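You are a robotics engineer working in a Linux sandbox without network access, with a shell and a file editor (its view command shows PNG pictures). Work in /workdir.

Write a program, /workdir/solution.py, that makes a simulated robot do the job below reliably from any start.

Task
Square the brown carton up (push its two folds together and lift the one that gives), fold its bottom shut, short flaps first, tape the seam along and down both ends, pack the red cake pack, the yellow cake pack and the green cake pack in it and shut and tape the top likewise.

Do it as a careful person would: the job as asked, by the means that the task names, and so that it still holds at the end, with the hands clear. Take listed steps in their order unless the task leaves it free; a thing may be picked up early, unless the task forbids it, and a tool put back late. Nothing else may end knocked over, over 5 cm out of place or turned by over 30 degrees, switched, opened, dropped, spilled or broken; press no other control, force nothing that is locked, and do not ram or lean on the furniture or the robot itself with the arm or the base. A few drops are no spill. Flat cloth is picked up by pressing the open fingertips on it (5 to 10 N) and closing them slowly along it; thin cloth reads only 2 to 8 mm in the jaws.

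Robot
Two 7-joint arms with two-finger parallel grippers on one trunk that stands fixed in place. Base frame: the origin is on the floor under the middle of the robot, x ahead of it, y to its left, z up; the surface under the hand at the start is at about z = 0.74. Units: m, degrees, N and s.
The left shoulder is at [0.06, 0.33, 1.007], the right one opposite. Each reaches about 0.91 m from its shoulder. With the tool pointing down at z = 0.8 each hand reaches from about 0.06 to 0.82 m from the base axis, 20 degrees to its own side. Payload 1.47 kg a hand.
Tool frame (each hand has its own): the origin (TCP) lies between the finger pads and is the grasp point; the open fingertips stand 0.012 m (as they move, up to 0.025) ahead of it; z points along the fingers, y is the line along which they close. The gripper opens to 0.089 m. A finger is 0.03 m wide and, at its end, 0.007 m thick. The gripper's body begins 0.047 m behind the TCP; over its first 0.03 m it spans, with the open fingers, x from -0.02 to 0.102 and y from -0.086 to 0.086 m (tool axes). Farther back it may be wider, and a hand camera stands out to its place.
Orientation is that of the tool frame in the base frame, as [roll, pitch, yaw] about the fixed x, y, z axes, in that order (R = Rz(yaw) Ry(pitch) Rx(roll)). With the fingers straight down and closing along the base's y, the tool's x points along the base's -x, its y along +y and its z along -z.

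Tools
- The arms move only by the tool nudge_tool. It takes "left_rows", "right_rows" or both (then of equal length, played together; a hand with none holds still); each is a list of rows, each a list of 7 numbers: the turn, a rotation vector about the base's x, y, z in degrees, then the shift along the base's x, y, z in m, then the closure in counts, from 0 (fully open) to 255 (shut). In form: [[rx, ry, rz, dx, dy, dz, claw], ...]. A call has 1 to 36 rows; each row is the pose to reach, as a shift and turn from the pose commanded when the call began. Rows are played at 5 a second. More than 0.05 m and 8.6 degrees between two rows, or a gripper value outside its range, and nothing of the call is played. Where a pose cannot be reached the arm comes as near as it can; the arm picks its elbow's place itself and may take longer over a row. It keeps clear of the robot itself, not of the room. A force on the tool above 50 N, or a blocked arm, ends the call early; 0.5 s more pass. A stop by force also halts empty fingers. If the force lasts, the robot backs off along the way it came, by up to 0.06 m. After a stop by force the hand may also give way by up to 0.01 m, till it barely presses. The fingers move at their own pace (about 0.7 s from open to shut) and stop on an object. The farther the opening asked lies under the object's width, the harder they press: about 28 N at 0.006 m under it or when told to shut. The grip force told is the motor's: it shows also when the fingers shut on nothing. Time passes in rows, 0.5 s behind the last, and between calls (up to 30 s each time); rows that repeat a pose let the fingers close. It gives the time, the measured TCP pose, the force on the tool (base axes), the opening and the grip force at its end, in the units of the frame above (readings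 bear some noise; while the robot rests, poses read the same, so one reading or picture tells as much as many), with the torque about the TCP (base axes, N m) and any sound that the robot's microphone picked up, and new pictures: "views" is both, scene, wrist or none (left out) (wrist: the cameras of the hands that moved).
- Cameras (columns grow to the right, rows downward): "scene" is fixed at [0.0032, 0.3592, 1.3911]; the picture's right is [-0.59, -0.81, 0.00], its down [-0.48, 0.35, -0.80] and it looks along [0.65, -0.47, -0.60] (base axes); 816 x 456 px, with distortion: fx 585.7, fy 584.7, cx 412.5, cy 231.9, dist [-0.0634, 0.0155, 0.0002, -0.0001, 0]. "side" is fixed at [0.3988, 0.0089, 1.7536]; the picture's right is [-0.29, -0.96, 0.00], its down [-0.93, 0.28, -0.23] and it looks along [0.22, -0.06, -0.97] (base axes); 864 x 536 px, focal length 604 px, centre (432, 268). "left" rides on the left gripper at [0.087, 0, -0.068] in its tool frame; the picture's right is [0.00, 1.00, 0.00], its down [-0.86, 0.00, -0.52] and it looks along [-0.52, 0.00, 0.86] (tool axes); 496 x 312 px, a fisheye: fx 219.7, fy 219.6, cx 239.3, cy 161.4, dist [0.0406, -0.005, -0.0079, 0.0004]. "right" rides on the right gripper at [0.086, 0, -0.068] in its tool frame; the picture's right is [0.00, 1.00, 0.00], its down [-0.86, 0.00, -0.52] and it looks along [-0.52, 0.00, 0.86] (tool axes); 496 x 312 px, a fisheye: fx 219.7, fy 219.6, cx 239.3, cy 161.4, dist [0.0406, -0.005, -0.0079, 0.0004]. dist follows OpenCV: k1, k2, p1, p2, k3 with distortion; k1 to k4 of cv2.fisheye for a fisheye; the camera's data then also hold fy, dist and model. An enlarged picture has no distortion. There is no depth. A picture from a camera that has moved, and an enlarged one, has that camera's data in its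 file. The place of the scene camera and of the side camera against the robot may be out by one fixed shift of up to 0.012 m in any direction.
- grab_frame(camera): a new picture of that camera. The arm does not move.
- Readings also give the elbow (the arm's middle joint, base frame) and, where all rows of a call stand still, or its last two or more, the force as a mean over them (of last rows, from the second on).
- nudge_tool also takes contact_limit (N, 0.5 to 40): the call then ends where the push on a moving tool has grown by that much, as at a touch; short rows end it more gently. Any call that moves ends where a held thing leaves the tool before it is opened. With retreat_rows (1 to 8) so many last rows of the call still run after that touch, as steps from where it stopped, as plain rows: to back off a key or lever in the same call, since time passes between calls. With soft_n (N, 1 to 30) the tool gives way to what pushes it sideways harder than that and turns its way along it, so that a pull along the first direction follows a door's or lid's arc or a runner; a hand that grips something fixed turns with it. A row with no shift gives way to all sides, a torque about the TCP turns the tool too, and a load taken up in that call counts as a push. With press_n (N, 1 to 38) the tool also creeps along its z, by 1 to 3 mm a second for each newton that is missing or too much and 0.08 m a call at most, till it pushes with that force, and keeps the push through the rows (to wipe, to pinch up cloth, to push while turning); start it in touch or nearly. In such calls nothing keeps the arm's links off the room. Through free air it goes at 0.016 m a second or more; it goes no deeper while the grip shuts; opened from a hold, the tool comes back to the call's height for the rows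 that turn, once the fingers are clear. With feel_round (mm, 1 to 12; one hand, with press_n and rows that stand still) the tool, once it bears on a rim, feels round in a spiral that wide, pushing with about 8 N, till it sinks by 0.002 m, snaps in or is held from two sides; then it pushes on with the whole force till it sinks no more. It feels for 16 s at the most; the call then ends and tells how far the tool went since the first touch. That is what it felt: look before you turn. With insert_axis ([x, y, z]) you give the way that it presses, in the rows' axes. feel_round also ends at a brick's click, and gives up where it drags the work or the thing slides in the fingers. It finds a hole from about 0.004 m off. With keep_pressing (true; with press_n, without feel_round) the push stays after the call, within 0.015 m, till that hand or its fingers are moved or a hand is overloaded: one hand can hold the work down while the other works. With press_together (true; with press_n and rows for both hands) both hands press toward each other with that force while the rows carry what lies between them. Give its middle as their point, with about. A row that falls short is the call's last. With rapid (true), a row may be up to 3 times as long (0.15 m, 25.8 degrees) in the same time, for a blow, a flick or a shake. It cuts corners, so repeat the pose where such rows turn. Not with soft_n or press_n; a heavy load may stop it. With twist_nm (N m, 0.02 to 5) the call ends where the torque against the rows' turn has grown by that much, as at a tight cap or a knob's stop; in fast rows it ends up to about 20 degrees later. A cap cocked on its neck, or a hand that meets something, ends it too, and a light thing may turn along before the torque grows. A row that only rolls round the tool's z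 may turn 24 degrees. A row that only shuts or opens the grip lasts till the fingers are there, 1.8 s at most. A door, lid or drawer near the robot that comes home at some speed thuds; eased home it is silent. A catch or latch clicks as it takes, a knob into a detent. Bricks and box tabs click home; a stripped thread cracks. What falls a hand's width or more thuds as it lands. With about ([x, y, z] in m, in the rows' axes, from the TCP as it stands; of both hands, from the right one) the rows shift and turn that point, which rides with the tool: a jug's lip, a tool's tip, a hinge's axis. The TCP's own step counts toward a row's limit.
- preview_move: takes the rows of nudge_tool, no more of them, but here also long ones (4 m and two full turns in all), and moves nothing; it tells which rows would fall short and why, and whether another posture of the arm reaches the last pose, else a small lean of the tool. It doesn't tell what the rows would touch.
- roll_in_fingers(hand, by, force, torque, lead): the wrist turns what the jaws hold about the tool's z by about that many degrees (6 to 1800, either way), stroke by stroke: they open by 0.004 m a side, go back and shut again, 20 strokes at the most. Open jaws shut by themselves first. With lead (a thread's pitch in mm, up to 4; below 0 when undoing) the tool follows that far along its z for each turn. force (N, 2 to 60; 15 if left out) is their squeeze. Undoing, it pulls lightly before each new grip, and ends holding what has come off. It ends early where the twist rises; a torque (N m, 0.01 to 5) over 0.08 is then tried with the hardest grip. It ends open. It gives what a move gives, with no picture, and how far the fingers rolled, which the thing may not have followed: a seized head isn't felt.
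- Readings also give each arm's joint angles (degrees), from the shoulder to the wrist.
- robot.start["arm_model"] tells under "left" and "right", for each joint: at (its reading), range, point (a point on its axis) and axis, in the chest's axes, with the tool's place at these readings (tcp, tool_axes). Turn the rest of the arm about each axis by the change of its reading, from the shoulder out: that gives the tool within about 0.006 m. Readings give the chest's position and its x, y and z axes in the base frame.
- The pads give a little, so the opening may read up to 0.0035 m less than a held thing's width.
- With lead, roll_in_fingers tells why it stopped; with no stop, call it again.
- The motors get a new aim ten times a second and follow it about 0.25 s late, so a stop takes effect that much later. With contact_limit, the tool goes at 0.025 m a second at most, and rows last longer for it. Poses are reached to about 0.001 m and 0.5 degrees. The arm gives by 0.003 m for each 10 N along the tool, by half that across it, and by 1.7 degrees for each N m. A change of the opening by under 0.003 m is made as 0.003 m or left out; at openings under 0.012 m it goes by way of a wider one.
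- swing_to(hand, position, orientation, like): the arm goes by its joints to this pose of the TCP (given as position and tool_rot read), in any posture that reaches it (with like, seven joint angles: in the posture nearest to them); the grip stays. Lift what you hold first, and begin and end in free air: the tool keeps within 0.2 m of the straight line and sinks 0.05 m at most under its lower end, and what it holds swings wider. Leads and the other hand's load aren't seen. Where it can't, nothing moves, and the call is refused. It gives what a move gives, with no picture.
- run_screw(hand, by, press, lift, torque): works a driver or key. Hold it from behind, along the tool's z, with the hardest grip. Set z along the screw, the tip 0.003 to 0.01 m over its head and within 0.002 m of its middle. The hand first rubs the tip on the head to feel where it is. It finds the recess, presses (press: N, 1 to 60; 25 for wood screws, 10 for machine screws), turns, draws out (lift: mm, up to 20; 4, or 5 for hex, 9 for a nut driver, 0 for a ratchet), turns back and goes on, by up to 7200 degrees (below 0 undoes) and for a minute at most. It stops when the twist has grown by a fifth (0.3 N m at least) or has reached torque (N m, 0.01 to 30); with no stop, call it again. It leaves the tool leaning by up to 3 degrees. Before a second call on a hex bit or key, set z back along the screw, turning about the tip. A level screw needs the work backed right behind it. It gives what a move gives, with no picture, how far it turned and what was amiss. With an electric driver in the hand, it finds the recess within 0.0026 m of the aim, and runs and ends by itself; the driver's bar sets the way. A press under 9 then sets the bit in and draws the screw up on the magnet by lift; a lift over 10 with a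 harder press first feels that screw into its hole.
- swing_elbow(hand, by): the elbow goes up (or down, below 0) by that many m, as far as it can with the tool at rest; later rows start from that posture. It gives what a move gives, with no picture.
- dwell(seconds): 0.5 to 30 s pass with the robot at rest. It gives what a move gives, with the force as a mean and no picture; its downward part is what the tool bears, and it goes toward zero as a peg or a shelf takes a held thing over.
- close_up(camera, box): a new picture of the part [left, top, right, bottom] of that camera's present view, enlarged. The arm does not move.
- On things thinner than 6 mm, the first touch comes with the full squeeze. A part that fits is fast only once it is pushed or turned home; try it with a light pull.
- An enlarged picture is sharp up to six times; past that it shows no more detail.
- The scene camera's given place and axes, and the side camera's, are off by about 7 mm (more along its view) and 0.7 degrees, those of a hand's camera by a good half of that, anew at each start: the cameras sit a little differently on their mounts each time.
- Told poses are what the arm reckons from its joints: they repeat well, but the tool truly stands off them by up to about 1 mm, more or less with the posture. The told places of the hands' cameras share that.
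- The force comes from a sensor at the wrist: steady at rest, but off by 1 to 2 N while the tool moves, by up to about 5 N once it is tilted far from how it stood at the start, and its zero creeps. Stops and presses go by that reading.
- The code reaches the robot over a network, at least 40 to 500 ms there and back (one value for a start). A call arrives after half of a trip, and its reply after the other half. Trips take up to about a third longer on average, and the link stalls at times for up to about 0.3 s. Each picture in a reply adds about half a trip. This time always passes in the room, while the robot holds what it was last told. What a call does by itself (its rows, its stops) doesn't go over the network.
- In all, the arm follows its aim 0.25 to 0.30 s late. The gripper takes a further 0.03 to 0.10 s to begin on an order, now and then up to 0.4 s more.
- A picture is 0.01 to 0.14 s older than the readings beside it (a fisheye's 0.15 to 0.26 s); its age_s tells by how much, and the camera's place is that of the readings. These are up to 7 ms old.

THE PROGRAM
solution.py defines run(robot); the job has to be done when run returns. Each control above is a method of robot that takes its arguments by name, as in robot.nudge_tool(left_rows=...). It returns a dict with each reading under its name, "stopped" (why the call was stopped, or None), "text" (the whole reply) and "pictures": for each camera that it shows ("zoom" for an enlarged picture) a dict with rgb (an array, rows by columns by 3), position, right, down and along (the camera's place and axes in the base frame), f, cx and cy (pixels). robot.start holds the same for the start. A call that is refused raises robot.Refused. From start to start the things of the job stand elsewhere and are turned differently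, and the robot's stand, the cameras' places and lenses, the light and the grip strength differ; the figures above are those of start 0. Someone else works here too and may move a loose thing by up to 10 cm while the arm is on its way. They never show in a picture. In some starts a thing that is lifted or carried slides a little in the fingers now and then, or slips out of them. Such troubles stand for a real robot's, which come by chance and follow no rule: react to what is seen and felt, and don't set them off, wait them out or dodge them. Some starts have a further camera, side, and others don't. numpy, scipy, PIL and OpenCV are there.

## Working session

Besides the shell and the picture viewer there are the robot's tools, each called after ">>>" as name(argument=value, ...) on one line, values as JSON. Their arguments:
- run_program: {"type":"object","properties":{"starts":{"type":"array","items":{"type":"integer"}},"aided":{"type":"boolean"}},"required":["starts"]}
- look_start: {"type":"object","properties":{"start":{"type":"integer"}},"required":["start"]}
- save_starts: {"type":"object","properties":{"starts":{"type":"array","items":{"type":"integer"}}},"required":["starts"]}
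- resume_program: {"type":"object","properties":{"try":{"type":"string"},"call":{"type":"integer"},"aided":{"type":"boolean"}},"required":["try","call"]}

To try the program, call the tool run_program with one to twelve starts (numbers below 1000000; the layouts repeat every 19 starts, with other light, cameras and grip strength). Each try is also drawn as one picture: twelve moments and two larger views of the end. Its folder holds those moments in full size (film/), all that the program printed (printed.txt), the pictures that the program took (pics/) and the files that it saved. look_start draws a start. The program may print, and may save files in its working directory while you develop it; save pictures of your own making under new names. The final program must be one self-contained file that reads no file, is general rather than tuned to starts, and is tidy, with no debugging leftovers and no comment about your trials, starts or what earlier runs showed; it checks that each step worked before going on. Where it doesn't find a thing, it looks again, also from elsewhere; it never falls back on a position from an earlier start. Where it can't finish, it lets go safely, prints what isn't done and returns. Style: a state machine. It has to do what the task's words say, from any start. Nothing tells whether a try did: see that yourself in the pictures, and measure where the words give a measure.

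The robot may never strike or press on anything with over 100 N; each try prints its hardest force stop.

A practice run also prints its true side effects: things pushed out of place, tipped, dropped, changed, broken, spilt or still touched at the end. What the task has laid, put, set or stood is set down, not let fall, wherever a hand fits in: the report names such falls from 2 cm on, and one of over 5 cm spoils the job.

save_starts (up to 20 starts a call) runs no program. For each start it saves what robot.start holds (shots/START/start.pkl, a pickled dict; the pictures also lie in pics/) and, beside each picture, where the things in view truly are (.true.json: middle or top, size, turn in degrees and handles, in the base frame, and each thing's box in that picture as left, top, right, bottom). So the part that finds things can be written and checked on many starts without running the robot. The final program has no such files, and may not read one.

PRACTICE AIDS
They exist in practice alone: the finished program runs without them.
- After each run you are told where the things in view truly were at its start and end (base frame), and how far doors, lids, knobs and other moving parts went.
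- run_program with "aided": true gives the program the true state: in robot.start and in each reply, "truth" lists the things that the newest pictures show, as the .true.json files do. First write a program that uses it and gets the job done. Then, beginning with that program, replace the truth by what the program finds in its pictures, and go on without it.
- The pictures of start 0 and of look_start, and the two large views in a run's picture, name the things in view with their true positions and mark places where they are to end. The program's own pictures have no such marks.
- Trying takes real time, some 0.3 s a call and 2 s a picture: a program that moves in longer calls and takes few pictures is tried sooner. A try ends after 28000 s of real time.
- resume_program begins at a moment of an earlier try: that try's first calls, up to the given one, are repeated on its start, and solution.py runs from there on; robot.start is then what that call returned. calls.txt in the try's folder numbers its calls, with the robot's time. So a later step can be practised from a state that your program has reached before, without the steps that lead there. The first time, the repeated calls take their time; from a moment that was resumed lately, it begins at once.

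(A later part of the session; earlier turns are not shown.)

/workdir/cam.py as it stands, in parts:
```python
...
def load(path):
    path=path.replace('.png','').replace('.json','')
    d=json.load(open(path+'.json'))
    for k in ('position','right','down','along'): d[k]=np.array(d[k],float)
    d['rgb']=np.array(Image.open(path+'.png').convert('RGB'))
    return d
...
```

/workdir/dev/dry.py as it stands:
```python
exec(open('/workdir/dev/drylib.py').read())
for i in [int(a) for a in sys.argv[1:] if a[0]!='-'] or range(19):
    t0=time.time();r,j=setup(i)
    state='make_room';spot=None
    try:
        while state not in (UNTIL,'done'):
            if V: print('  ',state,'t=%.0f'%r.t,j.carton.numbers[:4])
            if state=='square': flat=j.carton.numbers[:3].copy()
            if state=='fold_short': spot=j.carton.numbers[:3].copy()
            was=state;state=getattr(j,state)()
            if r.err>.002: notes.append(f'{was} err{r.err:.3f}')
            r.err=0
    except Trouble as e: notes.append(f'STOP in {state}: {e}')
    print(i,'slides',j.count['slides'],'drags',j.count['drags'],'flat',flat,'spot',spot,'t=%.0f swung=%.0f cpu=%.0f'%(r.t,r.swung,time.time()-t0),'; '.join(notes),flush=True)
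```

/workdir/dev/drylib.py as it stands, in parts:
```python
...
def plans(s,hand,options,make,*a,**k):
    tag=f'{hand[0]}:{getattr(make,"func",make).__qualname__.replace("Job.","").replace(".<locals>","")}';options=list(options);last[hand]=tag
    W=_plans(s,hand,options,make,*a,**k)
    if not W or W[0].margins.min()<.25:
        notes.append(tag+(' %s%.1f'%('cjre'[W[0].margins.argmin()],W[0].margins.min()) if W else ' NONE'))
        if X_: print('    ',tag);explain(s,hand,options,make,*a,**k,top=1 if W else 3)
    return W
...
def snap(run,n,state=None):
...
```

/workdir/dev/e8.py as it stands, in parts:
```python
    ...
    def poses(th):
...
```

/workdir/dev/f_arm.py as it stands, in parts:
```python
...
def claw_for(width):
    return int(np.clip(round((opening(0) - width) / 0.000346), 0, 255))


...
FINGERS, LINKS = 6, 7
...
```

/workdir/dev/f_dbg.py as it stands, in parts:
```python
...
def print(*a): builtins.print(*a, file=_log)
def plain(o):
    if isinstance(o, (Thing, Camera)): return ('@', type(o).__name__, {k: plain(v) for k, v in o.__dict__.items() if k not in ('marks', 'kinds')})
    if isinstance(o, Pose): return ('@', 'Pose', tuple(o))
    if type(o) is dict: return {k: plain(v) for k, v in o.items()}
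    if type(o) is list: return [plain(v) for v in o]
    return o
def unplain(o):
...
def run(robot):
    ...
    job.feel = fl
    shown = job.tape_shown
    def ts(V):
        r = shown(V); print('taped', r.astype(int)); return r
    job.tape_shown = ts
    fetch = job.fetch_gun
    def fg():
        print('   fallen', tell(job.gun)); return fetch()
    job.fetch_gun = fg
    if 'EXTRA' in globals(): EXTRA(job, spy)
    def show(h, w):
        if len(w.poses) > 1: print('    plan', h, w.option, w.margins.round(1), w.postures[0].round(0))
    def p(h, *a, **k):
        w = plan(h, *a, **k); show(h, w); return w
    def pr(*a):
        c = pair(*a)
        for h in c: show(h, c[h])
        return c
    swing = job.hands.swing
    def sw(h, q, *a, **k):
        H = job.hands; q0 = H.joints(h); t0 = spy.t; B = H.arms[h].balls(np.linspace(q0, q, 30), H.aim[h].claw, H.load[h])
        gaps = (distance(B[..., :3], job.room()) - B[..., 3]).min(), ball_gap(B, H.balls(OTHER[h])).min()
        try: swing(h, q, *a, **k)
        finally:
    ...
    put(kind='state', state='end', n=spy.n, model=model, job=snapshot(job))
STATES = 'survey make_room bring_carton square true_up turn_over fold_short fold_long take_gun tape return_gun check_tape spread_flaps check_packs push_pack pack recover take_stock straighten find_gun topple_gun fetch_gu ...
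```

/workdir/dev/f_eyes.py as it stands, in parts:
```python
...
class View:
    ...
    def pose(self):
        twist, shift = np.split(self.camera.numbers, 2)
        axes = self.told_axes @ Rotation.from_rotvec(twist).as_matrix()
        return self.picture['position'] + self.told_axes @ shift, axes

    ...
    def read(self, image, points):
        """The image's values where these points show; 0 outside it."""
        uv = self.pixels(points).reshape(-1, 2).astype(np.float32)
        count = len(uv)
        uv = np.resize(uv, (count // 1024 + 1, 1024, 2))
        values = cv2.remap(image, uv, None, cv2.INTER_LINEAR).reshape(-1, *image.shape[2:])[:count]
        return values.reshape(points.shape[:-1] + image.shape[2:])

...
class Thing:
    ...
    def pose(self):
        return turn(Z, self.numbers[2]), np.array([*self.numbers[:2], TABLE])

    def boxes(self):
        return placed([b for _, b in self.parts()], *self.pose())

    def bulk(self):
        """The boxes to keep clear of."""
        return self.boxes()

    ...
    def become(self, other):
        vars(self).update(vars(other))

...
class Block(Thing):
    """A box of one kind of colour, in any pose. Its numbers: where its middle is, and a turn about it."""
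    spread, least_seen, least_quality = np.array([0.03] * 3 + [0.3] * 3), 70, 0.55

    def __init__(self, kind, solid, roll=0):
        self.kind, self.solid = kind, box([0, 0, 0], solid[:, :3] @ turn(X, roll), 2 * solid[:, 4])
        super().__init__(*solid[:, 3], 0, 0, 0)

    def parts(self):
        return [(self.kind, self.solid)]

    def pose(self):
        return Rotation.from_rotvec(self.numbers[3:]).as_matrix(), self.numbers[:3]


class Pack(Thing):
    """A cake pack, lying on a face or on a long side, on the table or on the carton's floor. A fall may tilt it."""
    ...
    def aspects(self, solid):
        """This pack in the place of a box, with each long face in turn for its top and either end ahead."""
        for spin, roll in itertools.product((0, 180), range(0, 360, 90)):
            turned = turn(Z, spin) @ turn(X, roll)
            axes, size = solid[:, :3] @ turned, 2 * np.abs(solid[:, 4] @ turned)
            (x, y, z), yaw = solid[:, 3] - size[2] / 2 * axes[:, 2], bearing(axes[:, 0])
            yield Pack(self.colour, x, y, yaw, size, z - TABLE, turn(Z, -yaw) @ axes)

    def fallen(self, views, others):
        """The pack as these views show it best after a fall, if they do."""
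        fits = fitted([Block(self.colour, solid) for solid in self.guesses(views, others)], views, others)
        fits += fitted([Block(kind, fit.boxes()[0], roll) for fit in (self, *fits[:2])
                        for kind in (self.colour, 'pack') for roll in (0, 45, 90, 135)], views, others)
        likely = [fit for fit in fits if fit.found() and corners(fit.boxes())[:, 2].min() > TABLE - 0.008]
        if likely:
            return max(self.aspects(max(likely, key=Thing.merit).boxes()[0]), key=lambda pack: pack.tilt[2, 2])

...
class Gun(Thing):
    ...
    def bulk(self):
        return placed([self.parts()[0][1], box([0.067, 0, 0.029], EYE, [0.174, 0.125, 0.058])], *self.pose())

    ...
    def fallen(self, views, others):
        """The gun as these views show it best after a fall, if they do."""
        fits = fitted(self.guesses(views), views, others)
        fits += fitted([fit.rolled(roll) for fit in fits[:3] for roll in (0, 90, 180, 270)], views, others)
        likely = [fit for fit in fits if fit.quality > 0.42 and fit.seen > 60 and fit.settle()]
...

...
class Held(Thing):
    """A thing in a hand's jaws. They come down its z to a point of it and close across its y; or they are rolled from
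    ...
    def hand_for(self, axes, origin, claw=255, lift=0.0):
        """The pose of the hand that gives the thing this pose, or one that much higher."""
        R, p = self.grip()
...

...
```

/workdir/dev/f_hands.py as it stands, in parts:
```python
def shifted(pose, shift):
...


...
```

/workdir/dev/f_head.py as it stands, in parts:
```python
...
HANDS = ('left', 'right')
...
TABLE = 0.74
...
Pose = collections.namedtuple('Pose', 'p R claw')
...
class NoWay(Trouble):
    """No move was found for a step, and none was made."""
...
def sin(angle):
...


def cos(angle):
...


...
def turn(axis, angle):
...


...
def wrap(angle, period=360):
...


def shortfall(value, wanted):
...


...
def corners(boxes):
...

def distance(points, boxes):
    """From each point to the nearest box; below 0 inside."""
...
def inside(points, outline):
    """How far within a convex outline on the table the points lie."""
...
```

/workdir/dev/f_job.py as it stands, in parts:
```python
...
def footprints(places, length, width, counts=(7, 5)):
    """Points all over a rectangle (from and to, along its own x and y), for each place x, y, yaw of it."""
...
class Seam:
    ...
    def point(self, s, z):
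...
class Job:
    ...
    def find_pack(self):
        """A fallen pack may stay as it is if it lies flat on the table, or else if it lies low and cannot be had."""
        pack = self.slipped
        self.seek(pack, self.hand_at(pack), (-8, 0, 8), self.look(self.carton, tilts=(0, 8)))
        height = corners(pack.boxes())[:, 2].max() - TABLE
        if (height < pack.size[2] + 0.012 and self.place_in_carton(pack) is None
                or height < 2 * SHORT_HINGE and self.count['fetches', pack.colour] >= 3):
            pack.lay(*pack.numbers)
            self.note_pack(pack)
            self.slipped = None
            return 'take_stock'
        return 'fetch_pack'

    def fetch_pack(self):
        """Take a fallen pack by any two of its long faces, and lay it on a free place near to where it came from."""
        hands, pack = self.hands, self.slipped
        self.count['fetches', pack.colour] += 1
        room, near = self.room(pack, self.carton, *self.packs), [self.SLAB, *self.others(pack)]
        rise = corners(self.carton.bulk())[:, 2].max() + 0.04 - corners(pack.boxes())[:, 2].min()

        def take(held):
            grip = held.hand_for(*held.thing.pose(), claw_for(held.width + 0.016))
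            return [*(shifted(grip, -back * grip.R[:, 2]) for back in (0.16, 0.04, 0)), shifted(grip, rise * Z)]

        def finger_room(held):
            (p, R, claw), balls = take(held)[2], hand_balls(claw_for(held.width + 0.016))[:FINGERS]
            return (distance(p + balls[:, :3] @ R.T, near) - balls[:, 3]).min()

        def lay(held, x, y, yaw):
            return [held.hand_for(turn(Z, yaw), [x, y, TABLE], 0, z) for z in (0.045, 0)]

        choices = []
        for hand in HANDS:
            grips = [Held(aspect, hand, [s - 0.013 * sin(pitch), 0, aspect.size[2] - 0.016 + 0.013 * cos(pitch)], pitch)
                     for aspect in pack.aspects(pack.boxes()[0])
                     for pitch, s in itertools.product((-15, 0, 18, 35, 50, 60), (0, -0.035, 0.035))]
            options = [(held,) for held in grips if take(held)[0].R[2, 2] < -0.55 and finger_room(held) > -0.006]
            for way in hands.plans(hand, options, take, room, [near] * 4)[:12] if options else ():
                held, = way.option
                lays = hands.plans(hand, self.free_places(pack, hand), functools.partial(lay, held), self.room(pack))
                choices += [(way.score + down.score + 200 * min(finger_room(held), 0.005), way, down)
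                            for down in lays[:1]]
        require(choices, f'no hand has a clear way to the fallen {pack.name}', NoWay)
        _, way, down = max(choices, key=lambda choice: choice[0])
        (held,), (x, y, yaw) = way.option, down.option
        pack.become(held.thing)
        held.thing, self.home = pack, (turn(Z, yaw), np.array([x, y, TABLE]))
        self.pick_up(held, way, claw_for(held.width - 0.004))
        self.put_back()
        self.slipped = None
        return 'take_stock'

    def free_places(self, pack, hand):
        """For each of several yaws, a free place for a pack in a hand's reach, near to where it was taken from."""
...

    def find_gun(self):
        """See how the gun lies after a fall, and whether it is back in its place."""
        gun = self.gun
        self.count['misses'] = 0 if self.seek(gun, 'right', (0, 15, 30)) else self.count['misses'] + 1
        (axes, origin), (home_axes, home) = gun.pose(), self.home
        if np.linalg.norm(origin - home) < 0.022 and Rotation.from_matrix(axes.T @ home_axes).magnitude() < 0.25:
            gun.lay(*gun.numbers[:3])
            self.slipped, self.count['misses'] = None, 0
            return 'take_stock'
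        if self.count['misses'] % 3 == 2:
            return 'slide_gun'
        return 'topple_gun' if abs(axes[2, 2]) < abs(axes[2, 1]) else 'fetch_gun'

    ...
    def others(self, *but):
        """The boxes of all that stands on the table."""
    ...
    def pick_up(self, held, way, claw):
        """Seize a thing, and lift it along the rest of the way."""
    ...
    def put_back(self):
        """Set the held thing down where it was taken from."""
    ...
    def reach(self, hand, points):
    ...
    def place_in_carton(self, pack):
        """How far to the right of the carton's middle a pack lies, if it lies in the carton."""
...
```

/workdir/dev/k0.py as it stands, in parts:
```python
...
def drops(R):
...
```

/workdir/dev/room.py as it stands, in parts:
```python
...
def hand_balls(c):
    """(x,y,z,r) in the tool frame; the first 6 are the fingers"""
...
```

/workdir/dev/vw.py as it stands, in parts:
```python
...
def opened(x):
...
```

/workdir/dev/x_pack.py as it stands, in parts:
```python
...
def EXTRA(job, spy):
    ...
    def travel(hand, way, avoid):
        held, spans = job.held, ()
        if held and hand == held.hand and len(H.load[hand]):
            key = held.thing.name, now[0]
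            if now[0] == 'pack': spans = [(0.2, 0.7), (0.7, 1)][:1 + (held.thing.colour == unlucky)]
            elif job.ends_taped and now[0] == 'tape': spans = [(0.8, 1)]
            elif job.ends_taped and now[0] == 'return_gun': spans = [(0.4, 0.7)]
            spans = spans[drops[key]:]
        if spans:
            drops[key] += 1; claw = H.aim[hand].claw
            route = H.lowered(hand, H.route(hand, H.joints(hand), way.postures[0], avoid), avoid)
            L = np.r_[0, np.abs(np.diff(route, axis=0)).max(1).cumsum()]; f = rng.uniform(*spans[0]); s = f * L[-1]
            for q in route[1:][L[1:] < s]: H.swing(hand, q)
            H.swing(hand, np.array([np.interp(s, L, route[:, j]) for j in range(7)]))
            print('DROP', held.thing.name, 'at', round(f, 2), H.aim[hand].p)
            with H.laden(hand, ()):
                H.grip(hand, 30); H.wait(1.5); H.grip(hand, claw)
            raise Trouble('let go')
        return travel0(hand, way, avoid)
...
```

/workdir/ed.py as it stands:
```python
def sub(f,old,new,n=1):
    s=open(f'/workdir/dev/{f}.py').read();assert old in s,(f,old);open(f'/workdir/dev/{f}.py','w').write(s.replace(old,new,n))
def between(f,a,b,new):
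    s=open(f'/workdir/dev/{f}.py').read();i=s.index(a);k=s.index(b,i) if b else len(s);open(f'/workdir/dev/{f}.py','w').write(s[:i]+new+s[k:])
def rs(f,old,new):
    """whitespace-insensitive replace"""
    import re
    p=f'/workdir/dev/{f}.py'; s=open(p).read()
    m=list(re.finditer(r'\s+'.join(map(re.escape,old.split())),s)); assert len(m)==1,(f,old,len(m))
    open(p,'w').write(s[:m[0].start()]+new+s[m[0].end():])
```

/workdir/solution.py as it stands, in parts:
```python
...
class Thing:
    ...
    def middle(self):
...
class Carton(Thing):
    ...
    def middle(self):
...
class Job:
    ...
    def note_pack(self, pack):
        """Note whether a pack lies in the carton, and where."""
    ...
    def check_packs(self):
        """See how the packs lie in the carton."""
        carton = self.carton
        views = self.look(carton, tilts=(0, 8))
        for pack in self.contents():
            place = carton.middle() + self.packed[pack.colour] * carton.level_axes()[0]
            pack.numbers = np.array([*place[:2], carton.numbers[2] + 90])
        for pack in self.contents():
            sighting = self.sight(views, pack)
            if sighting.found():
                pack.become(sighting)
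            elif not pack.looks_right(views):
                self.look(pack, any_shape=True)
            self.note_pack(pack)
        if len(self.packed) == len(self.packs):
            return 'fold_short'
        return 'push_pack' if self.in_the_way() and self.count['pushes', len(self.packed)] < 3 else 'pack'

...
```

```bash
cd /workdir && python3 - <<'EOF'
from ed import *
between('f_job','    def fetch_pack(self):','    def find_gun(self):','''    def fetch_pack(self):
        """Take a fallen pack by any two of its long faces, and lay it on a free place near to where it came from."""
        hands, pack = self.hands, self.slipped
        self.count['fetches', pack.colour] += 1
        room, near = self.room(self.carton, *self.packs), [self.SLAB, *self.others(pack)]
        rise = corners(self.carton.bulk())[:, 2].max() + 0.04 - corners(pack.boxes())[:, 2].min()

        def take(held):
            grip = held.hand_for(*held.thing.pose(), claw_for(held.width + 0.016))
            return [*(shifted(grip, -back * grip.R[:, 2]) for back in (0.16, 0.04, 0)), shifted(grip, rise * Z)]

        def finger_room(held):
            p, R, claw = take(held)[2]
            balls = hand_balls(claw)[:FINGERS]
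            return min(0.005, *(distance(p + balls[:, :3] @ R.T, near) - balls[:, 3]))

        def lay(held, x, y, yaw):
            return [held.hand_for(turn(Z, yaw), [x, y, TABLE], 0, z) for z in (0.045, 0)]

        ways = []
        for hand, aspect in itertools.product(HANDS, pack.aspects(pack.boxes()[0])):
            grips = (Held(aspect, hand, [s - 0.013 * sin(pitch), 0, aspect.size[2] - 0.016 + 0.013 * cos(pitch)], pitch)
                     for pitch, s in itertools.product((-15, 0, 18, 35, 50, 60), (0, -0.035, 0.035)))
            if options := [(held,) for held in grips if take(held)[0].R[2, 2] < -0.55 and finger_room(held) > -0.006]:
                ways += hands.plans(hand, options, take, room, [near] * 4)
        for way in sorted(ways, key=lambda way: -way.score - 200 * finger_room(*way.option))[:30]:
            held, = way.option
            places = self.free_places(pack, held.hand)
            for down in hands.plans(held.hand, places, functools.partial(lay, held), self.room(pack)):
                pack.become(held.thing)
                held.thing, self.home = pack, Pack(pack.colour, *down.option).pose()
                self.pick_up(held, way, claw_for(held.width - 0.004))
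                self.put_back()
                return 'find_pack'
        raise NoWay(f'no hand has a clear way to the fallen {pack.name}')

    def free_places(self, pack, hand):
        """For each of several yaws, a free place for a pack in a hand's reach, near to where it was taken from."""
        grid = np.array(list(itertools.product(np.arange(0.3, 0.75, 0.02), np.arange(-0.55, 0.55, 0.02))))
        for yaw in range(0, 360, 30):
            body = footprints(np.insert(grid, 2, yaw, axis=1), *pack.outline)
            cost = (np.linalg.norm(grid - self.home[1][:2], axis=1)
                    + 10 * shortfall(0.56, self.reach(hand, body.mean(1)))
                    + 20 * shortfall(inside(body, self.table).min(1), 0.03)
                    + 20 * shortfall(distance(body, self.others(pack)).min(1), 0.06))
            yield (*grid[cost.argmin()], yaw)

''')
sub('f_dbg',"slide_gun find_pack'","slide_gun find_pack fetch_pack'")
EOF
cat > dev/k4.py <<'EOF'
"""k4.py RUN : fit the fallen packs of a stress run -> v/fallen_RUN.pkl"""
exec(open('/workdir/dev/k0.py').read())
out=[]
for c in drops(sys.argv[1]):
    V=[v for x in c['shots'][:6] for v in opened(x)[1]][:6];J=opened(c['shots'][1])[0]
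    pack=J['slipped'];others=[b for th in (J['carton'],*J['packs'],J['gun'],J['leaflet']) if th.name!=pack.name for b in th.bulk()]
    b=pack.fallen(V,others)
    out.append(dict(run=c['run'],n=c['n'],pack=plain(b),carton=plain(J['carton']),truth=c['truth']))
pickle.dump(out,open(f'/workdir/v/fallen_{sys.argv[1]}.pkl','wb'))
EOF
cat > dev/k5.py <<'EOF'
"""k5.py RUN : plan the fetch of the fallen packs"""
exec(open('/workdir/dev/drylib.py').read())
class Stop(Exception): pass
for c in pickle.load(open(f'/workdir/v/fallen_{sys.argv[1]}.pkl','rb')):
    if not c['pack']: print(c['run'],c['n'],'none');continue
    if sys.argv[2:] and sys.argv[2][0]!='-' and str(c['n']) not in sys.argv[2:]: continue
    n=max(x['n'] for x in load(c['run']) if x['kind']=='state' and x['state']=='find_pack' and x['n']<=c['n'])
    r,j,_=snap(c['run'],n,'find_pack');p=j.slipped;p.become(unplain(c['pack']));j.carton=unplain(c['carton'])
    h=corners(p.boxes())[:,2].max()-TABLE;s=j.place_in_carton(p)
    if h<p.size[2]+.012 and s is None: continue
    t0=time.time();pk=j.pick_up;msg=''
    def pick(held,way,claw):
        global msg
        msg=f'{held.hand} w{held.width:.3f} pitch {held.pitch} s{held.point[0]:.3f} z{way.poses[0].R[2,2]:.2f} {way.margins} home {j.home[1][:2]}';pk(held,way,claw)
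    j.pick_up=pick
    d=f"{c['run'][9:]} {c['n']} h{h:.3f} tilt{np.degrees(np.arccos(p.tilt[2,2])):.0f} side{int(p.size[2]>.05)} in {s if s is None else round(s,3)} rel{wrap(p.numbers[2]-j.carton.numbers[2],180):.0f} n{len(j.packed)}"
    try: j.fetch_pack()
    except Trouble as e: msg+=' !! '+str(e)
    print(d,'|',msg,'%.0fs'%(time.time()-t0))
EOF
sed -i 's/np.array(\[0.03\] \* 3 + \[0.3\] \* 3), 70, 0.55/np.array([0.03] * 3 + [0.3] * 3), 50, 0.55/' dev/f_eyes.py
export OMP_NUM_THREADS=1; timeout 280 python3 dev/k4.py 071; timeout 290 python3 dev/k5.py 071
```

```text
266 472 h0.133 tilt43 side0 in -0.037 rel-67 n0 | right w0.056 pitch 35 s-0.042 z-0.96 [1.01 1.5  1.5  1.5 ] home [0.48 0.09] 8s
267 460 h0.123 tilt40 side0 in -0.055 rel-89 n0 | left w0.056 pitch 35 s-0.042 z-1.00 [-0.09  1.5   1.5   1.49] home [0.6  0.29] 8s
268 504 h0.135 tilt90 side0 in None rel73 n1 | left w0.038 pitch 60 s-0.046 z-0.87 [1.5 1.5 1.5 1.5] home [0.54 0.27] 5s
269 757 h0.058 tilt19 side0 in -0.067 rel-88 n1 |  !! no hand has a clear way to the fallen yellow pack 0s
269 935 h0.133 tilt46 side0 in 0.007 rel-65 n2 | right w0.056 pitch 50 s0.025 z-0.94 [0.03 1.49 1.5  1.5 ] home [0.44 0.09] 6s
270 419 h0.076 tilt2 side0 in None rel-40 n0 | left w0.056 pitch 18 s0.031 z-0.95 [1.5  1.5  1.5  1.49] home [0.52 0.39] 6s
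071_start271 640 none
071_start271 750 none
271 795 h0.069 tilt15 side1 in -0.008 rel-80 n2 | right w0.038 pitch 18 s0.031 z-0.92 [0.52 1.   1.5  1.5 ] home [0.42 0.09] 5s
272 423 h0.121 tilt41 side0 in 0.037 rel-37 n0 |  !! no hand has a clear way to the fallen red pack 1s
272 718 h0.086 tilt1 side0 in -0.024 rel90 n1 | left w0.056 pitch 0 s-0.035 z-1.00 [0.31 1.5  1.42 1.48] home [0.58 0.15] 6s
273 690 h0.095 tilt25 side0 in 0.019 rel-48 n2 | right w0.056 pitch -15 s-0.032 z-0.95 [0.58 1.44 1.5  1.5 ] home [0.48 0.11] 7s
274 606 h0.066 tilt45 side1 in -0.017 rel-87 n1 |  !! no hand has a clear way to the fallen yellow pack 1s
275 747 h0.109 tilt31 side1 in -0.016 rel55 n2 | left w0.038 pitch 35 s0.028 z-0.89 [0.28 1.5  1.5  1.49] home [0.58 0.17] 5s
276 489 h0.075 tilt18 side0 in None rel81 n0 | left w0.056 pitch -15 s0.038 z-1.00 [0.49 1.5  1.5  1.5 ] home [0.42 0.29] 9s
276 639 h0.092 tilt17 side1 in None rel-79 n1 | left w0.038 pitch 0 s0.035 z-0.96 [1.36 1.5  1.11 1.49] home [0.44 0.09] 7s
```

```bash
cd /workdir && export OMP_NUM_THREADS=1; timeout 290 python3 dev/k5.py 071 423 -x 2>&1 | tail -30; cat dev/k1.py | head -30
```

```text
       ? (<__main__.Held object at 0x7f72d1559810>,) -63.96 k0 ik [  22.   92. -140.   19. -172.  127.  106.]
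       ? (<__main__.Held object at 0x7f72d15c0830>,) -67.72 k0 ik [  24.   89. -139.   16. -172.  125.  108.]
       ? (<__main__.Held object at 0x7f72d1559a90>,) -71.43 k0 ik [  29.   83. -102.   17.  152.  122.  106.]
     l:fetch_pack.take
       ? (<__main__.Held object at 0x7f72d1547110>,) -0.45 k2 b130-near11 [-72. -73. 105.  64.  19.  75. 172.]
       ? (<__main__.Held object at 0x7f72d1546f70>,) -0.52 k2 b130-near11 [  29.   42.   58.   98.  -86.   86. -138.]
       ? (<__main__.Held object at 0x7f72d15472b0>,) -0.57 k2 b130-near11 [-67. -70. 106.  77.  17.  68. 172.]
     l:fetch_pack.take
       ? (<__main__.Held object at 0x7f72d1547ad0>,) -61.05 k0 ik [-160.  -77.  172.   19.   56.  108.  -83.]
       ? (<__main__.Held object at 0x7f72d1547ba0>,) -64.02 k0 ik [  3.  79.  60.  32.  -8. 100. -73.]
       ? (<__main__.Held object at 0x7f72d1547e10>,) -65.23 k0 ik [ 14.  80.  54.  20.  -1. 101. -69.]
     l:fetch_pack.take
       ? (<__main__.Held object at 0x7f72d15471e0>,) -0.71 k2 b130-near11 [-88. -13. 151. 127. -90.  34.  63.]
       ? (<__main__.Held object at 0x7f72d1546ea0>,) -0.75 k1 b130-near11 [-77. -13. 137. 131. -96.  30.  69.]
     r:fetch_pack.take
       ? (<__main__.Held object at 0x7f72d1547450>,) -0.34 k2 cam-near12 [-25.  48.  54.  69. -15.  93. -35.]
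       ? (<__main__.Held object at 0x7f72d1546f70>,) -0.35 k2 b68-near10 [ 146.  -60. -121.   60.  169.  -82.  136.]
       ? (<__main__.Held object at 0x7f72d1547e10>,) -0.36 k2 b98-near10 [-130.  -52.   97.   90.   68.  112.  -89.]
     r:fetch_pack.take
       ? (<__main__.Held object at 0x7f72d15476c0>,) -0.45 k2 b130-near11 [ 44. -31. -35. 154. 172.  -6.  78.]
       ? (<__main__.Held object at 0x7f72d1547ad0>,) -0.49 k2 b130-near11 [-112.   59.   91.  162. -101.   12.  -53.]
       ? (<__main__.Held object at 0x7f72d1546ea0>,) -0.52 k2 b130-near11 [  82.  -75.  -62.  174. -112.   65.  -16.]
     r:fetch_pack.take
       ? (<__main__.Held object at 0x7f72d1547450>,) -19.65 k0 ik [172. -70. -94.  34. -61. 130. 151.]
       ? (<__main__.Held object at 0x7f72d1547a00>,) -27.83 k0 ik [172. -73. -88.  37. -64. 128. 155.]
       ? (<__main__.Held object at 0x7f72d1547ba0>,) -36.63 k0 ik [-161.  -62.  168.   29.   16.  120.  130.]
     r:fetch_pack.take
       ? (<__main__.Held object at 0x7f72d1547520>,) -0.71 k2 b130-near11 [-82. -15. 154. 147. 103. -51.  40.]
       ? (<__main__.Held object at 0x7f72d15471e0>,) -0.75 k1 b130-near11 [-62. -30. 132. 138. 116. -39.  31.]
272 423 h0.121 tilt41 side0 in 0.037 rel-37 n0 |  !! no hand has a clear way to the fallen red pack 3s
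exec(open('/workdir/dev/k0.py').read())
rows=[]
for c in drops('071'):
    t=c['truth'];print(c['run'][9:],c['n'],c['colour'],len(c['shots']),t and (t['centre'],t['yaw'],t.get('tilt'),t.get('foot_top_z')))
    if t and t['centre'][2]>.77:
        V=[v for x in c['shots'][:2] for v in opened(x)[1]]
        rows.append(np.hstack([crop(v,t['centre'],60,1.6) for v in V[:4]]))
if len(rows)%2: rows.append(0*rows[0])
cv2.imwrite('/workdir/v/a.png',np.vstack([np.hstack(rows[i:i+2]) for i in range(0,len(rows),2)])[...,::-1])
```

```bash
cd /workdir && python3 - <<'EOF'
from ed import *
between('f_job','        def take(held):','    def free_places(self','''        def take(held, cant):
            p, R, claw = held.hand_for(*held.thing.pose(), claw_for(held.width + 0.017))
            grip = Pose(p, R @ turn(X, cant), claw)
            return [*(shifted(grip, -back * grip.R[:, 2]) for back in (0.16, 0.06, 0)), shifted(grip, rise * Z)]

        def finger_room(held, cant):
            p, R, claw = take(held, cant)[2]
            balls = hand_balls(claw)[:FINGERS]
            return min(0.005, *(distance(p + balls[:, :3] @ R.T, near) - balls[:, 3])) - 0.0002 * abs(cant)

        def lay(held, *place):
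            return [held.hand_for(*Pack(pack.colour, *place).pose(), 0, z) for z in (0.045, 0)]

        ways = []
        for hand, aspect in itertools.product(HANDS, pack.aspects(pack.boxes()[0])):
            grips = (Held(aspect, hand, [s - 0.013 * sin(pitch), 0, aspect.size[2] - 0.016 + 0.013 * cos(pitch)], pitch)
                     for pitch, s in itertools.product((-15, 0, 18, 35, 50, 60), (0, -0.035, 0.035)))
            options = [option for option in itertools.product(grips, (0, -12, 12))
                       if take(*option)[0].R[2, 2] < -0.55 and finger_room(*option) > -0.007]
            ways += hands.plans(hand, options, take, room, [near] * 4) if options else []
        for way in sorted(ways, key=lambda way: -way.score - 200 * finger_room(*way.option))[:30]:
            held = way.option[0]
            places = self.free_places(pack, held.hand)
            if downs := hands.plans(held.hand, places, functools.partial(lay, held), self.room(pack)):
                pack.become(held.thing)
                held.thing, self.home = pack, Pack(pack.colour, *downs[0].option).pose()
                self.pick_up(held, way, claw_for(held.width - 0.004))
                self.put_back()
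                return 'find_pack'
        raise NoWay(f'no hand has a clear way to the fallen {pack.name}')

''')
EOF
export OMP_NUM_THREADS=1; timeout 500 python3 dev/k5.py 071
```

```text
266 472 h0.133 tilt43 side0 in -0.037 rel-67 n0 | right w0.056 pitch 35 s-0.042 z-0.96 [1.01 1.5  1.5  1.5 ] home [0.48 0.09] 9s
267 460 h0.123 tilt40 side0 in -0.055 rel-89 n0 | right w0.056 pitch 35 s-0.042 z-0.98 [-0.03  1.5   1.5   1.5 ] home [ 0.62 -0.33] 8s
268 504 h0.135 tilt90 side0 in None rel73 n1 | left w0.038 pitch 60 s-0.046 z-0.87 [1.5 1.5 1.5 1.5] home [0.54 0.27] 6s
269 757 h0.058 tilt19 side0 in -0.067 rel-88 n1 |  !! no hand has a clear way to the fallen yellow pack 1s
269 935 h0.133 tilt46 side0 in 0.007 rel-65 n2 | right w0.056 pitch 50 s-0.010 z-0.99 [0.4 1.5 1.5 1.5] home [0.44 0.09] 8s
270 419 h0.076 tilt2 side0 in None rel-40 n0 | left w0.056 pitch 18 s0.031 z-0.95 [1.5 1.5 1.5 1.5] home [0.52 0.39] 8s
071_start271 640 none
071_start271 750 none
271 795 h0.069 tilt15 side1 in -0.008 rel-80 n2 | right w0.038 pitch 18 s0.031 z-0.92 [0.42 1.   1.5  1.5 ] home [0.42 0.09] 6s
272 423 h0.121 tilt41 side0 in 0.037 rel-37 n0 | right w0.056 pitch 18 s-0.004 z-0.94 [0.07 1.5  0.86 1.5 ] home [0.48 0.11] 8s
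272 718 h0.086 tilt1 side0 in -0.024 rel90 n1 | left w0.056 pitch 0 s-0.035 z-1.00 [0.3  1.5  1.42 1.5 ] home [0.58 0.15] 7s
273 690 h0.095 tilt25 side0 in 0.019 rel-48 n2 | right w0.056 pitch -15 s-0.032 z-0.95 [0.54 1.45 1.5  1.5 ] home [0.48 0.11] 8s
274 606 h0.066 tilt45 side1 in -0.017 rel-87 n1 |  !! no hand has a clear way to the fallen yellow pack 2s
275 747 h0.109 tilt31 side1 in -0.016 rel55 n2 | left w0.038 pitch 35 s0.028 z-0.89 [0.31 1.5  1.5  1.5 ] home [0.58 0.17] 6s
276 489 h0.075 tilt18 side0 in None rel81 n0 | left w0.056 pitch -15 s0.038 z-1.00 [0.6 1.5 1.5 1.5] home [0.42 0.29] 10s
276 639 h0.092 tilt17 side1 in None rel-79 n1 | left w0.038 pitch 0 s0.035 z-0.96 [1.36 1.5  1.11 1.5 ] home [0.44 0.09] 8s
```

```bash
cd /workdir && python3 - <<'EOF'
from ed import *
sub('f_job',"""            self.note_pack(pack)
            self.slipped = None
            return 'take_stock'
        return 'fetch_pack'""","""            self.note_pack(pack)
            self.slipped, self.count['fetches'] = None, 0
            return 'take_stock'
        return 'fetch_pack'""")
sub('f_job',"self.count['fetches', pack.colour] >= 3","self.count['fetches'] >= 3")
sub('f_job',"self.count['fetches', pack.colour] += 1","self.count['fetches'] += 1")
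sub('f_eyes',"min() > TABLE - 0.008]","min() > TABLE - 0.01]")
sub('x_pack',"spans = [(0.2, 0.7), (0.7, 1)][:1 + (held.thing.colour == unlucky)]","spans = [(0.3, 0.7)] if held.thing.colour == unlucky else [(0.7, 1)]")
sub('f_dbg',"""    job.fetch_gun = fg
""","""    job.fetch_gun = fg
    seek = job.seek
    def sk(t, *a):
        r = seek(t, *a)
        if isinstance(t, Pack): print('   fallen', t.colour, t.middle(), 'yaw %.0f tilt %.0f' % (t.numbers[2], np.degrees(np.arccos(t.tilt[2, 2]))), t.size)
        return r
    job.seek = sk
""")
EOF
cat go.py | head -40; ./go.py -xx_pack && python3 -c "import ast;ast.parse(open('/workdir/solution.py').read())"
```

```text
#!/usr/bin/env python3
"""go.py [RUN:STATE[:k]] [-sSTATE[:skip]]  -> solution.py with the shim; prints the call to resume from"""
import sys,glob,pickle,zlib,base64,os,py_compile
def load(run):
    out=[]
    with open(glob.glob(f'/workdir/runs/{run}*')[0]+'/dump.pkl','rb') as f:
        while True:
            try: out.append(pickle.load(f))
            except EOFError: return out
if __name__=='__main__':
    s=''.join(open(f'/workdir/dev/f_{f}.py').read() for f in 'head eyes arm hands job dbg'.split());stop={}
    for a in sys.argv[1:]:
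        if a.startswith('-s'): n,*k=a[2:].split(':');stop[n]=int(k[0]) if k else 0
        elif a.startswith('-x'): s+=open(f'/workdir/dev/{a[2:]}.py').read()
        else:
            run,state,*k=a.split(':');d=[x for x in load(run) if x['kind']=='state' and x['state']==state][int(k[0]) if k else 0]
            if len(k)>1: d['state']=k[1]
            s+='SNAP=%r\n'%base64.b64encode(zlib.compress(pickle.dumps(d)));print('resume',os.path.basename(glob.glob(f'/workdir/runs/{run}*')[0]),'call',d['n'])
    open('/workdir/solution.py','w').write(s+f'STOP={stop}\n');py_compile.compile('/workdir/solution.py',doraise=True)
```

```bash
cd /workdir && export OMP_NUM_THREADS=1; timeout 500 python3 dev/dry.py 2 2>&1 | tail -5; cat ptr.sh lp.sh trials.sh
```

```text
2 slides 0 drags 1 flat [  0.5   -0.09 -85.  ] spot [  0.47  -0.15 -72.  ] t=873 swung=7225 cpu=87 r:carry.make c0.2; r:pack.way_to NONE; r:pack.way_to NONE
#!/bin/bash
for d in runs/$1_start*; do echo "#### ${d#*start}"; grep -E "^(DROP|[a-z_]+:|letting|Not done|The carton|BUG|Trace|== (push_pack|[a-z_]*_gun|[a-z]*_pack ))" $d/log.txt | grep -v "== \(find\|take\|return\)" | sed -E 's/== ([a-z]*)_[a-z]* call ([0-9]*).*/\1\2/; s/^Not done.*/GAVEUP/; s/^The carton.*/DONE/; s/ pack at / @/; s/; the commanded.*//; s/ +/ /g' | grep -v "let go$\|^$" | cut -c1-80 | uniq -c | sed -E 's/^ *1 //; s/^ *([0-9]+) /\1x /' | tr '\n' '|' | sed 's/|DROP/\n DROP/g'; echo; done
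#!/bin/bash
# lp.sh RUN_startN colour from-regex [lines]
awk "/$3/{f=1} f" runs/$1/log.txt | sed -E 's/ +/ /g' | grep -v "swing\|plan " | sed -E "s/ true (\[[0-9, ]*\]).*($2\[[^]]*\][-0-9\/.]*).*/ TRUE \1 \2/; s/ true (\[[0-9, ]*\]).*/ TRUE \1 -/; s/; the commanded.*//; s/the force on the tool changed by as much as was asked/touch/" | grep -v "w0.088" | cut -c1-150 | head -${4:-60}
#!/bin/bash
for d in runs/$1_start*; do echo "#### ${d#*start}"; grep -E "^(TRIAL|DROP|[a-z_]+:|letting|Not done|BUG|Trace|== (fetch|topple|slide|find_gun))" $d/log.txt | sed -E 's/== find_gun.*//; s/== (fetch|topple|slide)_gun call ([0-9]*).*/\1\2/; s/^Not done.*/GAVEUP/; s/DROP at ([0-9.]*).*/@\1/; s/TRIAL [0-9] ok/ok/; s/the tape gun //; s/; the commanded.*//' | grep -v "let go$\|^$" | cut -c1-90 | tr '\n' '|' | sed 's/|TRIAL \([0-9]\) begins/\n T\1/g'; echo; done
```

>>> run_program(starts=[278,279,280,281,282,283,284,285,286,287,288,289], aided=true)

```text
start 278: the program ran to its end; ended at 2575 s after 1320 calls; force stops 0; side effects: none; picture: runs/072_start278/film.png
truly, at the start (base frame, m): brown carton middle [0.52, -0.17, 0.742], turned -90.0 degrees; red cake pack middle [0.412, 0.166, 0.759], turned 98.0 degrees; brown carton inside top [0.48, -0.17, 0.823], turned -90.0 degrees; yellow cake pack middle [0.525, 0.075, 0.759], turned -93.0 degrees; green cake pack middle [0.682, 0.142, 0.759], turned -30.0 degrees; brown carton back bottom flap middle [0.434, -0.33, 0.751], turned to 0.0 degrees (shut 90.0, open 0.0); brown carton back wall middle [0.52, -0.33, 0.751], turned to 178.0 degrees (shut 90.0, open 0.0); brown carton front bottom flap middle [0.434, -0.17, 0.742], turned to 0.0 degrees (shut 90.0, open 0.0); brown carton left bottom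 flap middle [0.438, -0.145, 0.748], turned to 0.0 degrees (shut 90.0, open 0.0); brown carton left wall middle [0.52, -0.145, 0.748], turned to 2.0 degrees (shut 90.0, open 0.0); brown carton back top flap middle [0.606, -0.33, 0.751], turned to 0.0 degrees (shut 90.0, open 0.0); brown carton front top flap middle [0.606, -0.17, 0.742], turned to 0.0 degrees (shut 90.0, open 0.0); brown carton left top flap middle [0.602, -0.145, 0.748], turned to 0.0 degrees (shut 90.0, open 0.0); blue tape gun middle [0.528, -0.585, 0.769], turned 0.0 degrees; leaflet middle [0.869, -0.25, 0.873], turned -90.0 degrees
truly, at the end (base frame, m): brown carton middle [0.579, -0.096, 0.787], turned -72.0 degrees; red cake pack middle [0.534, -0.194, 0.766], turned 20.0 degrees; brown carton inside top [0.501, -0.121, 0.748], turned -72.0 degrees; yellow cake pack middle [0.481, -0.051, 0.766], turned -160.0 degrees; green cake pack middle [0.502, -0.124, 0.766], turned -162.0 degrees; brown carton left top flap middle [0.483, -0.06, 0.829], turned to 90.0 degrees (shut 90.0, open 0.0); brown carton right top flap middle [0.521, -0.187, 0.829], turned to 90.0 degrees (shut 90.0, open 0.0); brown carton left wall middle [0.469, -0.022, 0.787], turned to 88.1 degrees (shut 90.0, open 0.0); brown carton right wall middle [0.535, -0.225, 0.787], turned to 88.1 degrees (shut 90.0, open 0.0); brown carton back top flap middle [0.464, -0.139, 0.833], turned to 90.3 degrees (shut 90.0, open 0.0); brown carton front top flap middle [0.54, -0.108, 0.833], turned to 90.3 degrees (shut 90.0, open 0.0); brown carton back wall middle [0.425, -0.151, 0.787], turned to 91.9 degrees (shut 90.0, open 0.0); brown carton left bottom flap middle [0.483, -0.06, 0.745], turned to 89.7 degrees (shut 90.0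, open 0.0); brown carton back bottom flap middle [0.464, -0.139, 0.742], turned to 90.0 degrees (shut 90.0, open 0.0); brown carton front bottom flap middle [0.54, -0.108, 0.742], turned to 90.0 degrees (shut 90.0, open 0.0); blue tape gun middle [0.539, -0.586, 0.769], turned 0.0 degrees
truly, parts that move: brown carton back bottom flap turns from 90 (shut) to 0 (open) degrees: 0 at the start, 0 to 90.3 on the way, 90 at the end; brown carton back wall turns from 90 (shut) to 0 (open) degrees: 178 at the start, 45 to 178 on the way, 91.9 at the end; brown carton front bottom flap turns from 90 (shut) to 0 (open) degrees: 0 at the start, 0 to 90.3 on the way, 90 at the end; brown carton left bottom flap turns from 90 (shut) to 0 (open) degrees: 0 at the start, 0 to 123.6 on the way, 89.7 at the end; brown carton left wall turns from 90 (shut) to 0 (open) degrees: 2 at the start, 2 to 135 on the way, 88.1 at the end; brown carton back top flap turns from 90 (shut) to 0 (open) degrees: 0 at the start, -46.3 to 90.3 on the way, 90.3 at the end; brown carton front top flap turns from 90 (shut) to 0 (open) degrees: 0 at the start, -50.6 to 90.3 on the way, 90.3 at the end; brown carton left top flap turns from 90 (shut) to 0 (open) degrees: 0 at the start, -1.5 to 114.3 on the way, 90 at the end

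start 279: the program ran to its end; ended at 2451 s after 1246 calls; force stops 0; side effects: none; picture: runs/072_start279/film.png
truly, at the start (base frame, m): brown carton middle [0.678, -0.198, 0.742], turned -76.0 degrees; red cake pack middle [0.493, 0.042, 0.759], turned 147.0 degrees; brown carton inside top [0.639, -0.207, 0.823], turned -76.0 degrees; yellow cake pack middle [0.661, 0.105, 0.759], turned -113.0 degrees; green cake pack middle [0.806, 0.07, 0.759], turned 41.0 degrees; brown carton left bottom flap middle [0.592, -0.193, 0.748], turned to 0.0 degrees (shut 90.0, open 0.0); brown carton front bottom flap middle [0.594, -0.218, 0.742], turned to 0.0 degrees (shut 90.0, open 0.0); brown carton left wall middle [0.672, -0.173, 0.748], turned to 2.0 degrees (shut 90.0, open 0.0); brown carton back bottom flap middle [0.632, -0.374, 0.751], turned to 0.0 degrees (shut 90.0, open 0.0); brown carton right bottom flap middle [0.641, -0.397, 0.745], turned to -0.0 degrees (shut 90.0, open 0.0); brown carton left top flap middle [0.752, -0.154, 0.748], turned to 0.0 degrees (shut 90.0, open 0.0); brown carton back wall middle [0.715, -0.353, 0.751], turned to 178.0 degrees (shut 90.0, open 0.0); brown carton front top flap middle [0.761, -0.177, 0.742], turned to 0.0 degrees (shut 90.0, open 0.0)
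truly, at the end (base frame, m): brown carton middle [0.61, -0.104, 0.787], turned -76.0 degrees; red cake pack middle [0.546, -0.21, 0.775], turned -165.0 degrees; brown carton inside top [0.53, -0.124, 0.748], turned -76.0 degrees; yellow cake pack middle [0.511, -0.052, 0.766], turned -165.0 degrees; green cake pack middle [0.53, -0.132, 0.771], turned 14.0 degrees; brown carton right top flap middle [0.545, -0.19, 0.829], turned to 90.0 degrees (shut 90.0, open 0.0); brown carton left top flap middle [0.516, -0.061, 0.829], turned to 90.0 degrees (shut 90.0, open 0.0); brown carton left wall middle [0.505, -0.022, 0.787], turned to 88.6 degrees (shut 90.0, open 0.0); brown carton right wall middle [0.556, -0.229, 0.787], turned to 88.6 degrees (shut 90.0, open 0.0); brown carton back top flap middle [0.491, -0.137, 0.833], turned to 90.2 degrees (shut 90.0, open 0.0); brown carton front top flap middle [0.57, -0.114, 0.833], turned to 90.3 degrees (shut 90.0, open 0.0); brown carton left bottom flap middle [0.516, -0.061, 0.745], turned to 89.7 degrees (shut 90.0, open 0.0); brown carton back wall middle [0.451, -0.147, 0.787], turned to 91.4 degrees (shut 90.0, open 0.0); brown carton back bottom flap middle [0.491, -0.137, 0.742], turned to 90.0 degrees (shut 90.0, open 0.0); brown carton front bottom flap middle [0.57, -0.114, 0.742], turned to 90.0 degrees (shut 90.0, open 0.0); blue tape gun middle [0.683, -0.572, 0.769], turned 1.0 degrees
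truly, parts that move: brown carton left bottom flap turns from 90 (shut) to 0 (open) degrees: 0 at the start, 0 to 120.4 on the way, 89.7 at the end; brown carton front bottom flap turns from 90 (shut) to 0 (open) degrees: 0 at the start, 0 to 90.3 on the way, 90 at the end; brown carton left wall turns from 90 (shut) to 0 (open) degrees: 2 at the start, 2 to 135 on the way, 88.6 at the end; brown carton back bottom flap turns from 90 (shut) to 0 (open) degrees: 0 at the start, 0 to 90.3 on the way, 90 at the end; brown carton right bottom flap turns from 90 (shut) to 0 (open) degrees: -0 at the start, -0.1 to 122.2 on the way, 89.7 at the end; brown carton left top flap turns from 90 (shut) to 0 (open) degrees: 0 at the start, -1.4 to 101.2 on the way, 90 at the end; brown carton back wall turns from 90 (shut) to 0 (open) degrees: 178 at the start, 45 to 178 on the way, 91.4 at the end; brown carton front top flap turns from 90 (shut) to 0 (open) degrees: 0 at the start, -41.4 to 90.3 on the way, 90.3 at the end

start 280: the program ran to its end; ended at 1471 s after 804 calls; force stops 0; side effects: order walnut was dropped, not set down; picture: runs/072_start280/film.png
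truly, at the start (base frame, m): brown carton middle [0.646, -0.049, 0.742], turned -98.0 degrees; red cake pack middle [0.542, 0.239, 0.759], turned -134.0 degrees; brown carton inside top [0.606, -0.043, 0.823], turned -98.0 degrees; yellow cake pack middle [0.683, 0.209, 0.759], turned -100.0 degrees; green cake pack middle [0.881, 0.217, 0.759], turned -105.0 degrees; brown carton front bottom flap middle [0.56, -0.037, 0.742], turned to 0.0 degrees (shut 90.0, open 0.0); brown carton left bottom flap middle [0.567, -0.012, 0.748], turned to 0.0 degrees (shut 90.0, open 0.0); brown carton back bottom flap middle [0.538, -0.195, 0.751], turned to 0.0 degrees (shut 90.0, open 0.0); brown carton left wall middle [0.649, -0.024, 0.748], turned to 2.0 degrees (shut 90.0, open 0.0); brown carton back wall middle [0.623, -0.207, 0.751], turned to 178.0 degrees (shut 90.0, open 0.0)
truly, at the end (base frame, m): brown carton middle [0.673, -0.082, 0.787], turned -75.0 degrees; red cake pack middle [0.612, -0.18, 0.766], turned 16.0 degrees; brown carton inside top [0.594, -0.103, 0.748], turned -75.0 degrees; yellow cake pack middle [0.649, -0.116, 0.794], turned 106.0 degrees; green cake pack middle [0.881, 0.217, 0.759], turned -105.0 degrees; brown carton back top flap middle [0.498, -0.133, 0.869], turned to -27.1 degrees (shut 90.0, open 0.0); brown carton left top flap middle [0.566, -0.001, 0.87], turned to -1.2 degrees (shut 90.0, open 0.0); brown carton right top flap middle [0.622, -0.209, 0.87], turned to -1.1 degrees (shut 90.0, open 0.0); brown carton front top flap middle [0.687, -0.079, 0.871], turned to -20.4 degrees (shut 90.0, open 0.0); brown carton back wall middle [0.516, -0.128, 0.787], turned to 91.5 degrees (shut 90.0, open 0.0); brown carton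 left wall middle [0.567, -0.002, 0.787], turned to 88.5 degrees (shut 90.0, open 0.0); brown carton right wall middle [0.622, -0.209, 0.787], turned to 88.5 degrees (shut 90.0, open 0.0); brown carton back bottom flap middle [0.555, -0.118, 0.742], turned to 90.0 degrees (shut 90.0, open 0.0); brown carton left bottom flap middle [0.578, -0.041, 0.745], turned to 89.7 degrees (shut 90.0, open 0.0); brown carton right bottom flap middle [0.61, -0.17, 0.745], turned to 89.7 degrees (shut 90.0, open 0.0); brown carton front bottom flap middle [0.633, -0.093, 0.742], turned to 90.0 degrees (shut 90.0, open 0.0)
truly, parts that move: brown carton front bottom flap turns from 90 (shut) to 0 (open) degrees: 0 at the start, 0 to 90.3 on the way, 90 at the end; brown carton left bottom flap turns from 90 (shut) to 0 (open) degrees: 0 at the start, 0 to 123 on the way, 89.7 at the end; brown carton back bottom flap turns from 90 (shut) to 0 (open) degrees: 0 at the start, 0 to 90.3 on the way, 90 at the end; brown carton left wall turns from 90 (shut) to 0 (open) degrees: 2 at the start, 2 to 135 on the way, 88.5 at the end; brown carton back wall turns from 90 (shut) to 0 (open) degrees: 178 at the start, 45 to 178 on the way, 91.5 at the end; brown carton back top flap turns from 90 (shut) to 0 (open) degrees: 0 at the start, -54.2 to 4.1 on the way, -27.1 at the end; brown carton front top flap turns from 90 (shut) to 0 (open) degrees: 0 at the start, -41.6 to 9.9 on the way, -20.4 at the end; brown carton left top flap turns from 90 (shut) to 0 (open) degrees: 0 at the start, -1.2 to 0 on the way, -1.2 at the end

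start 281: the program ran to its end; ended at 2829 s after 1301 calls; force stops 0; side effects: none; picture: runs/072_start281/film.png
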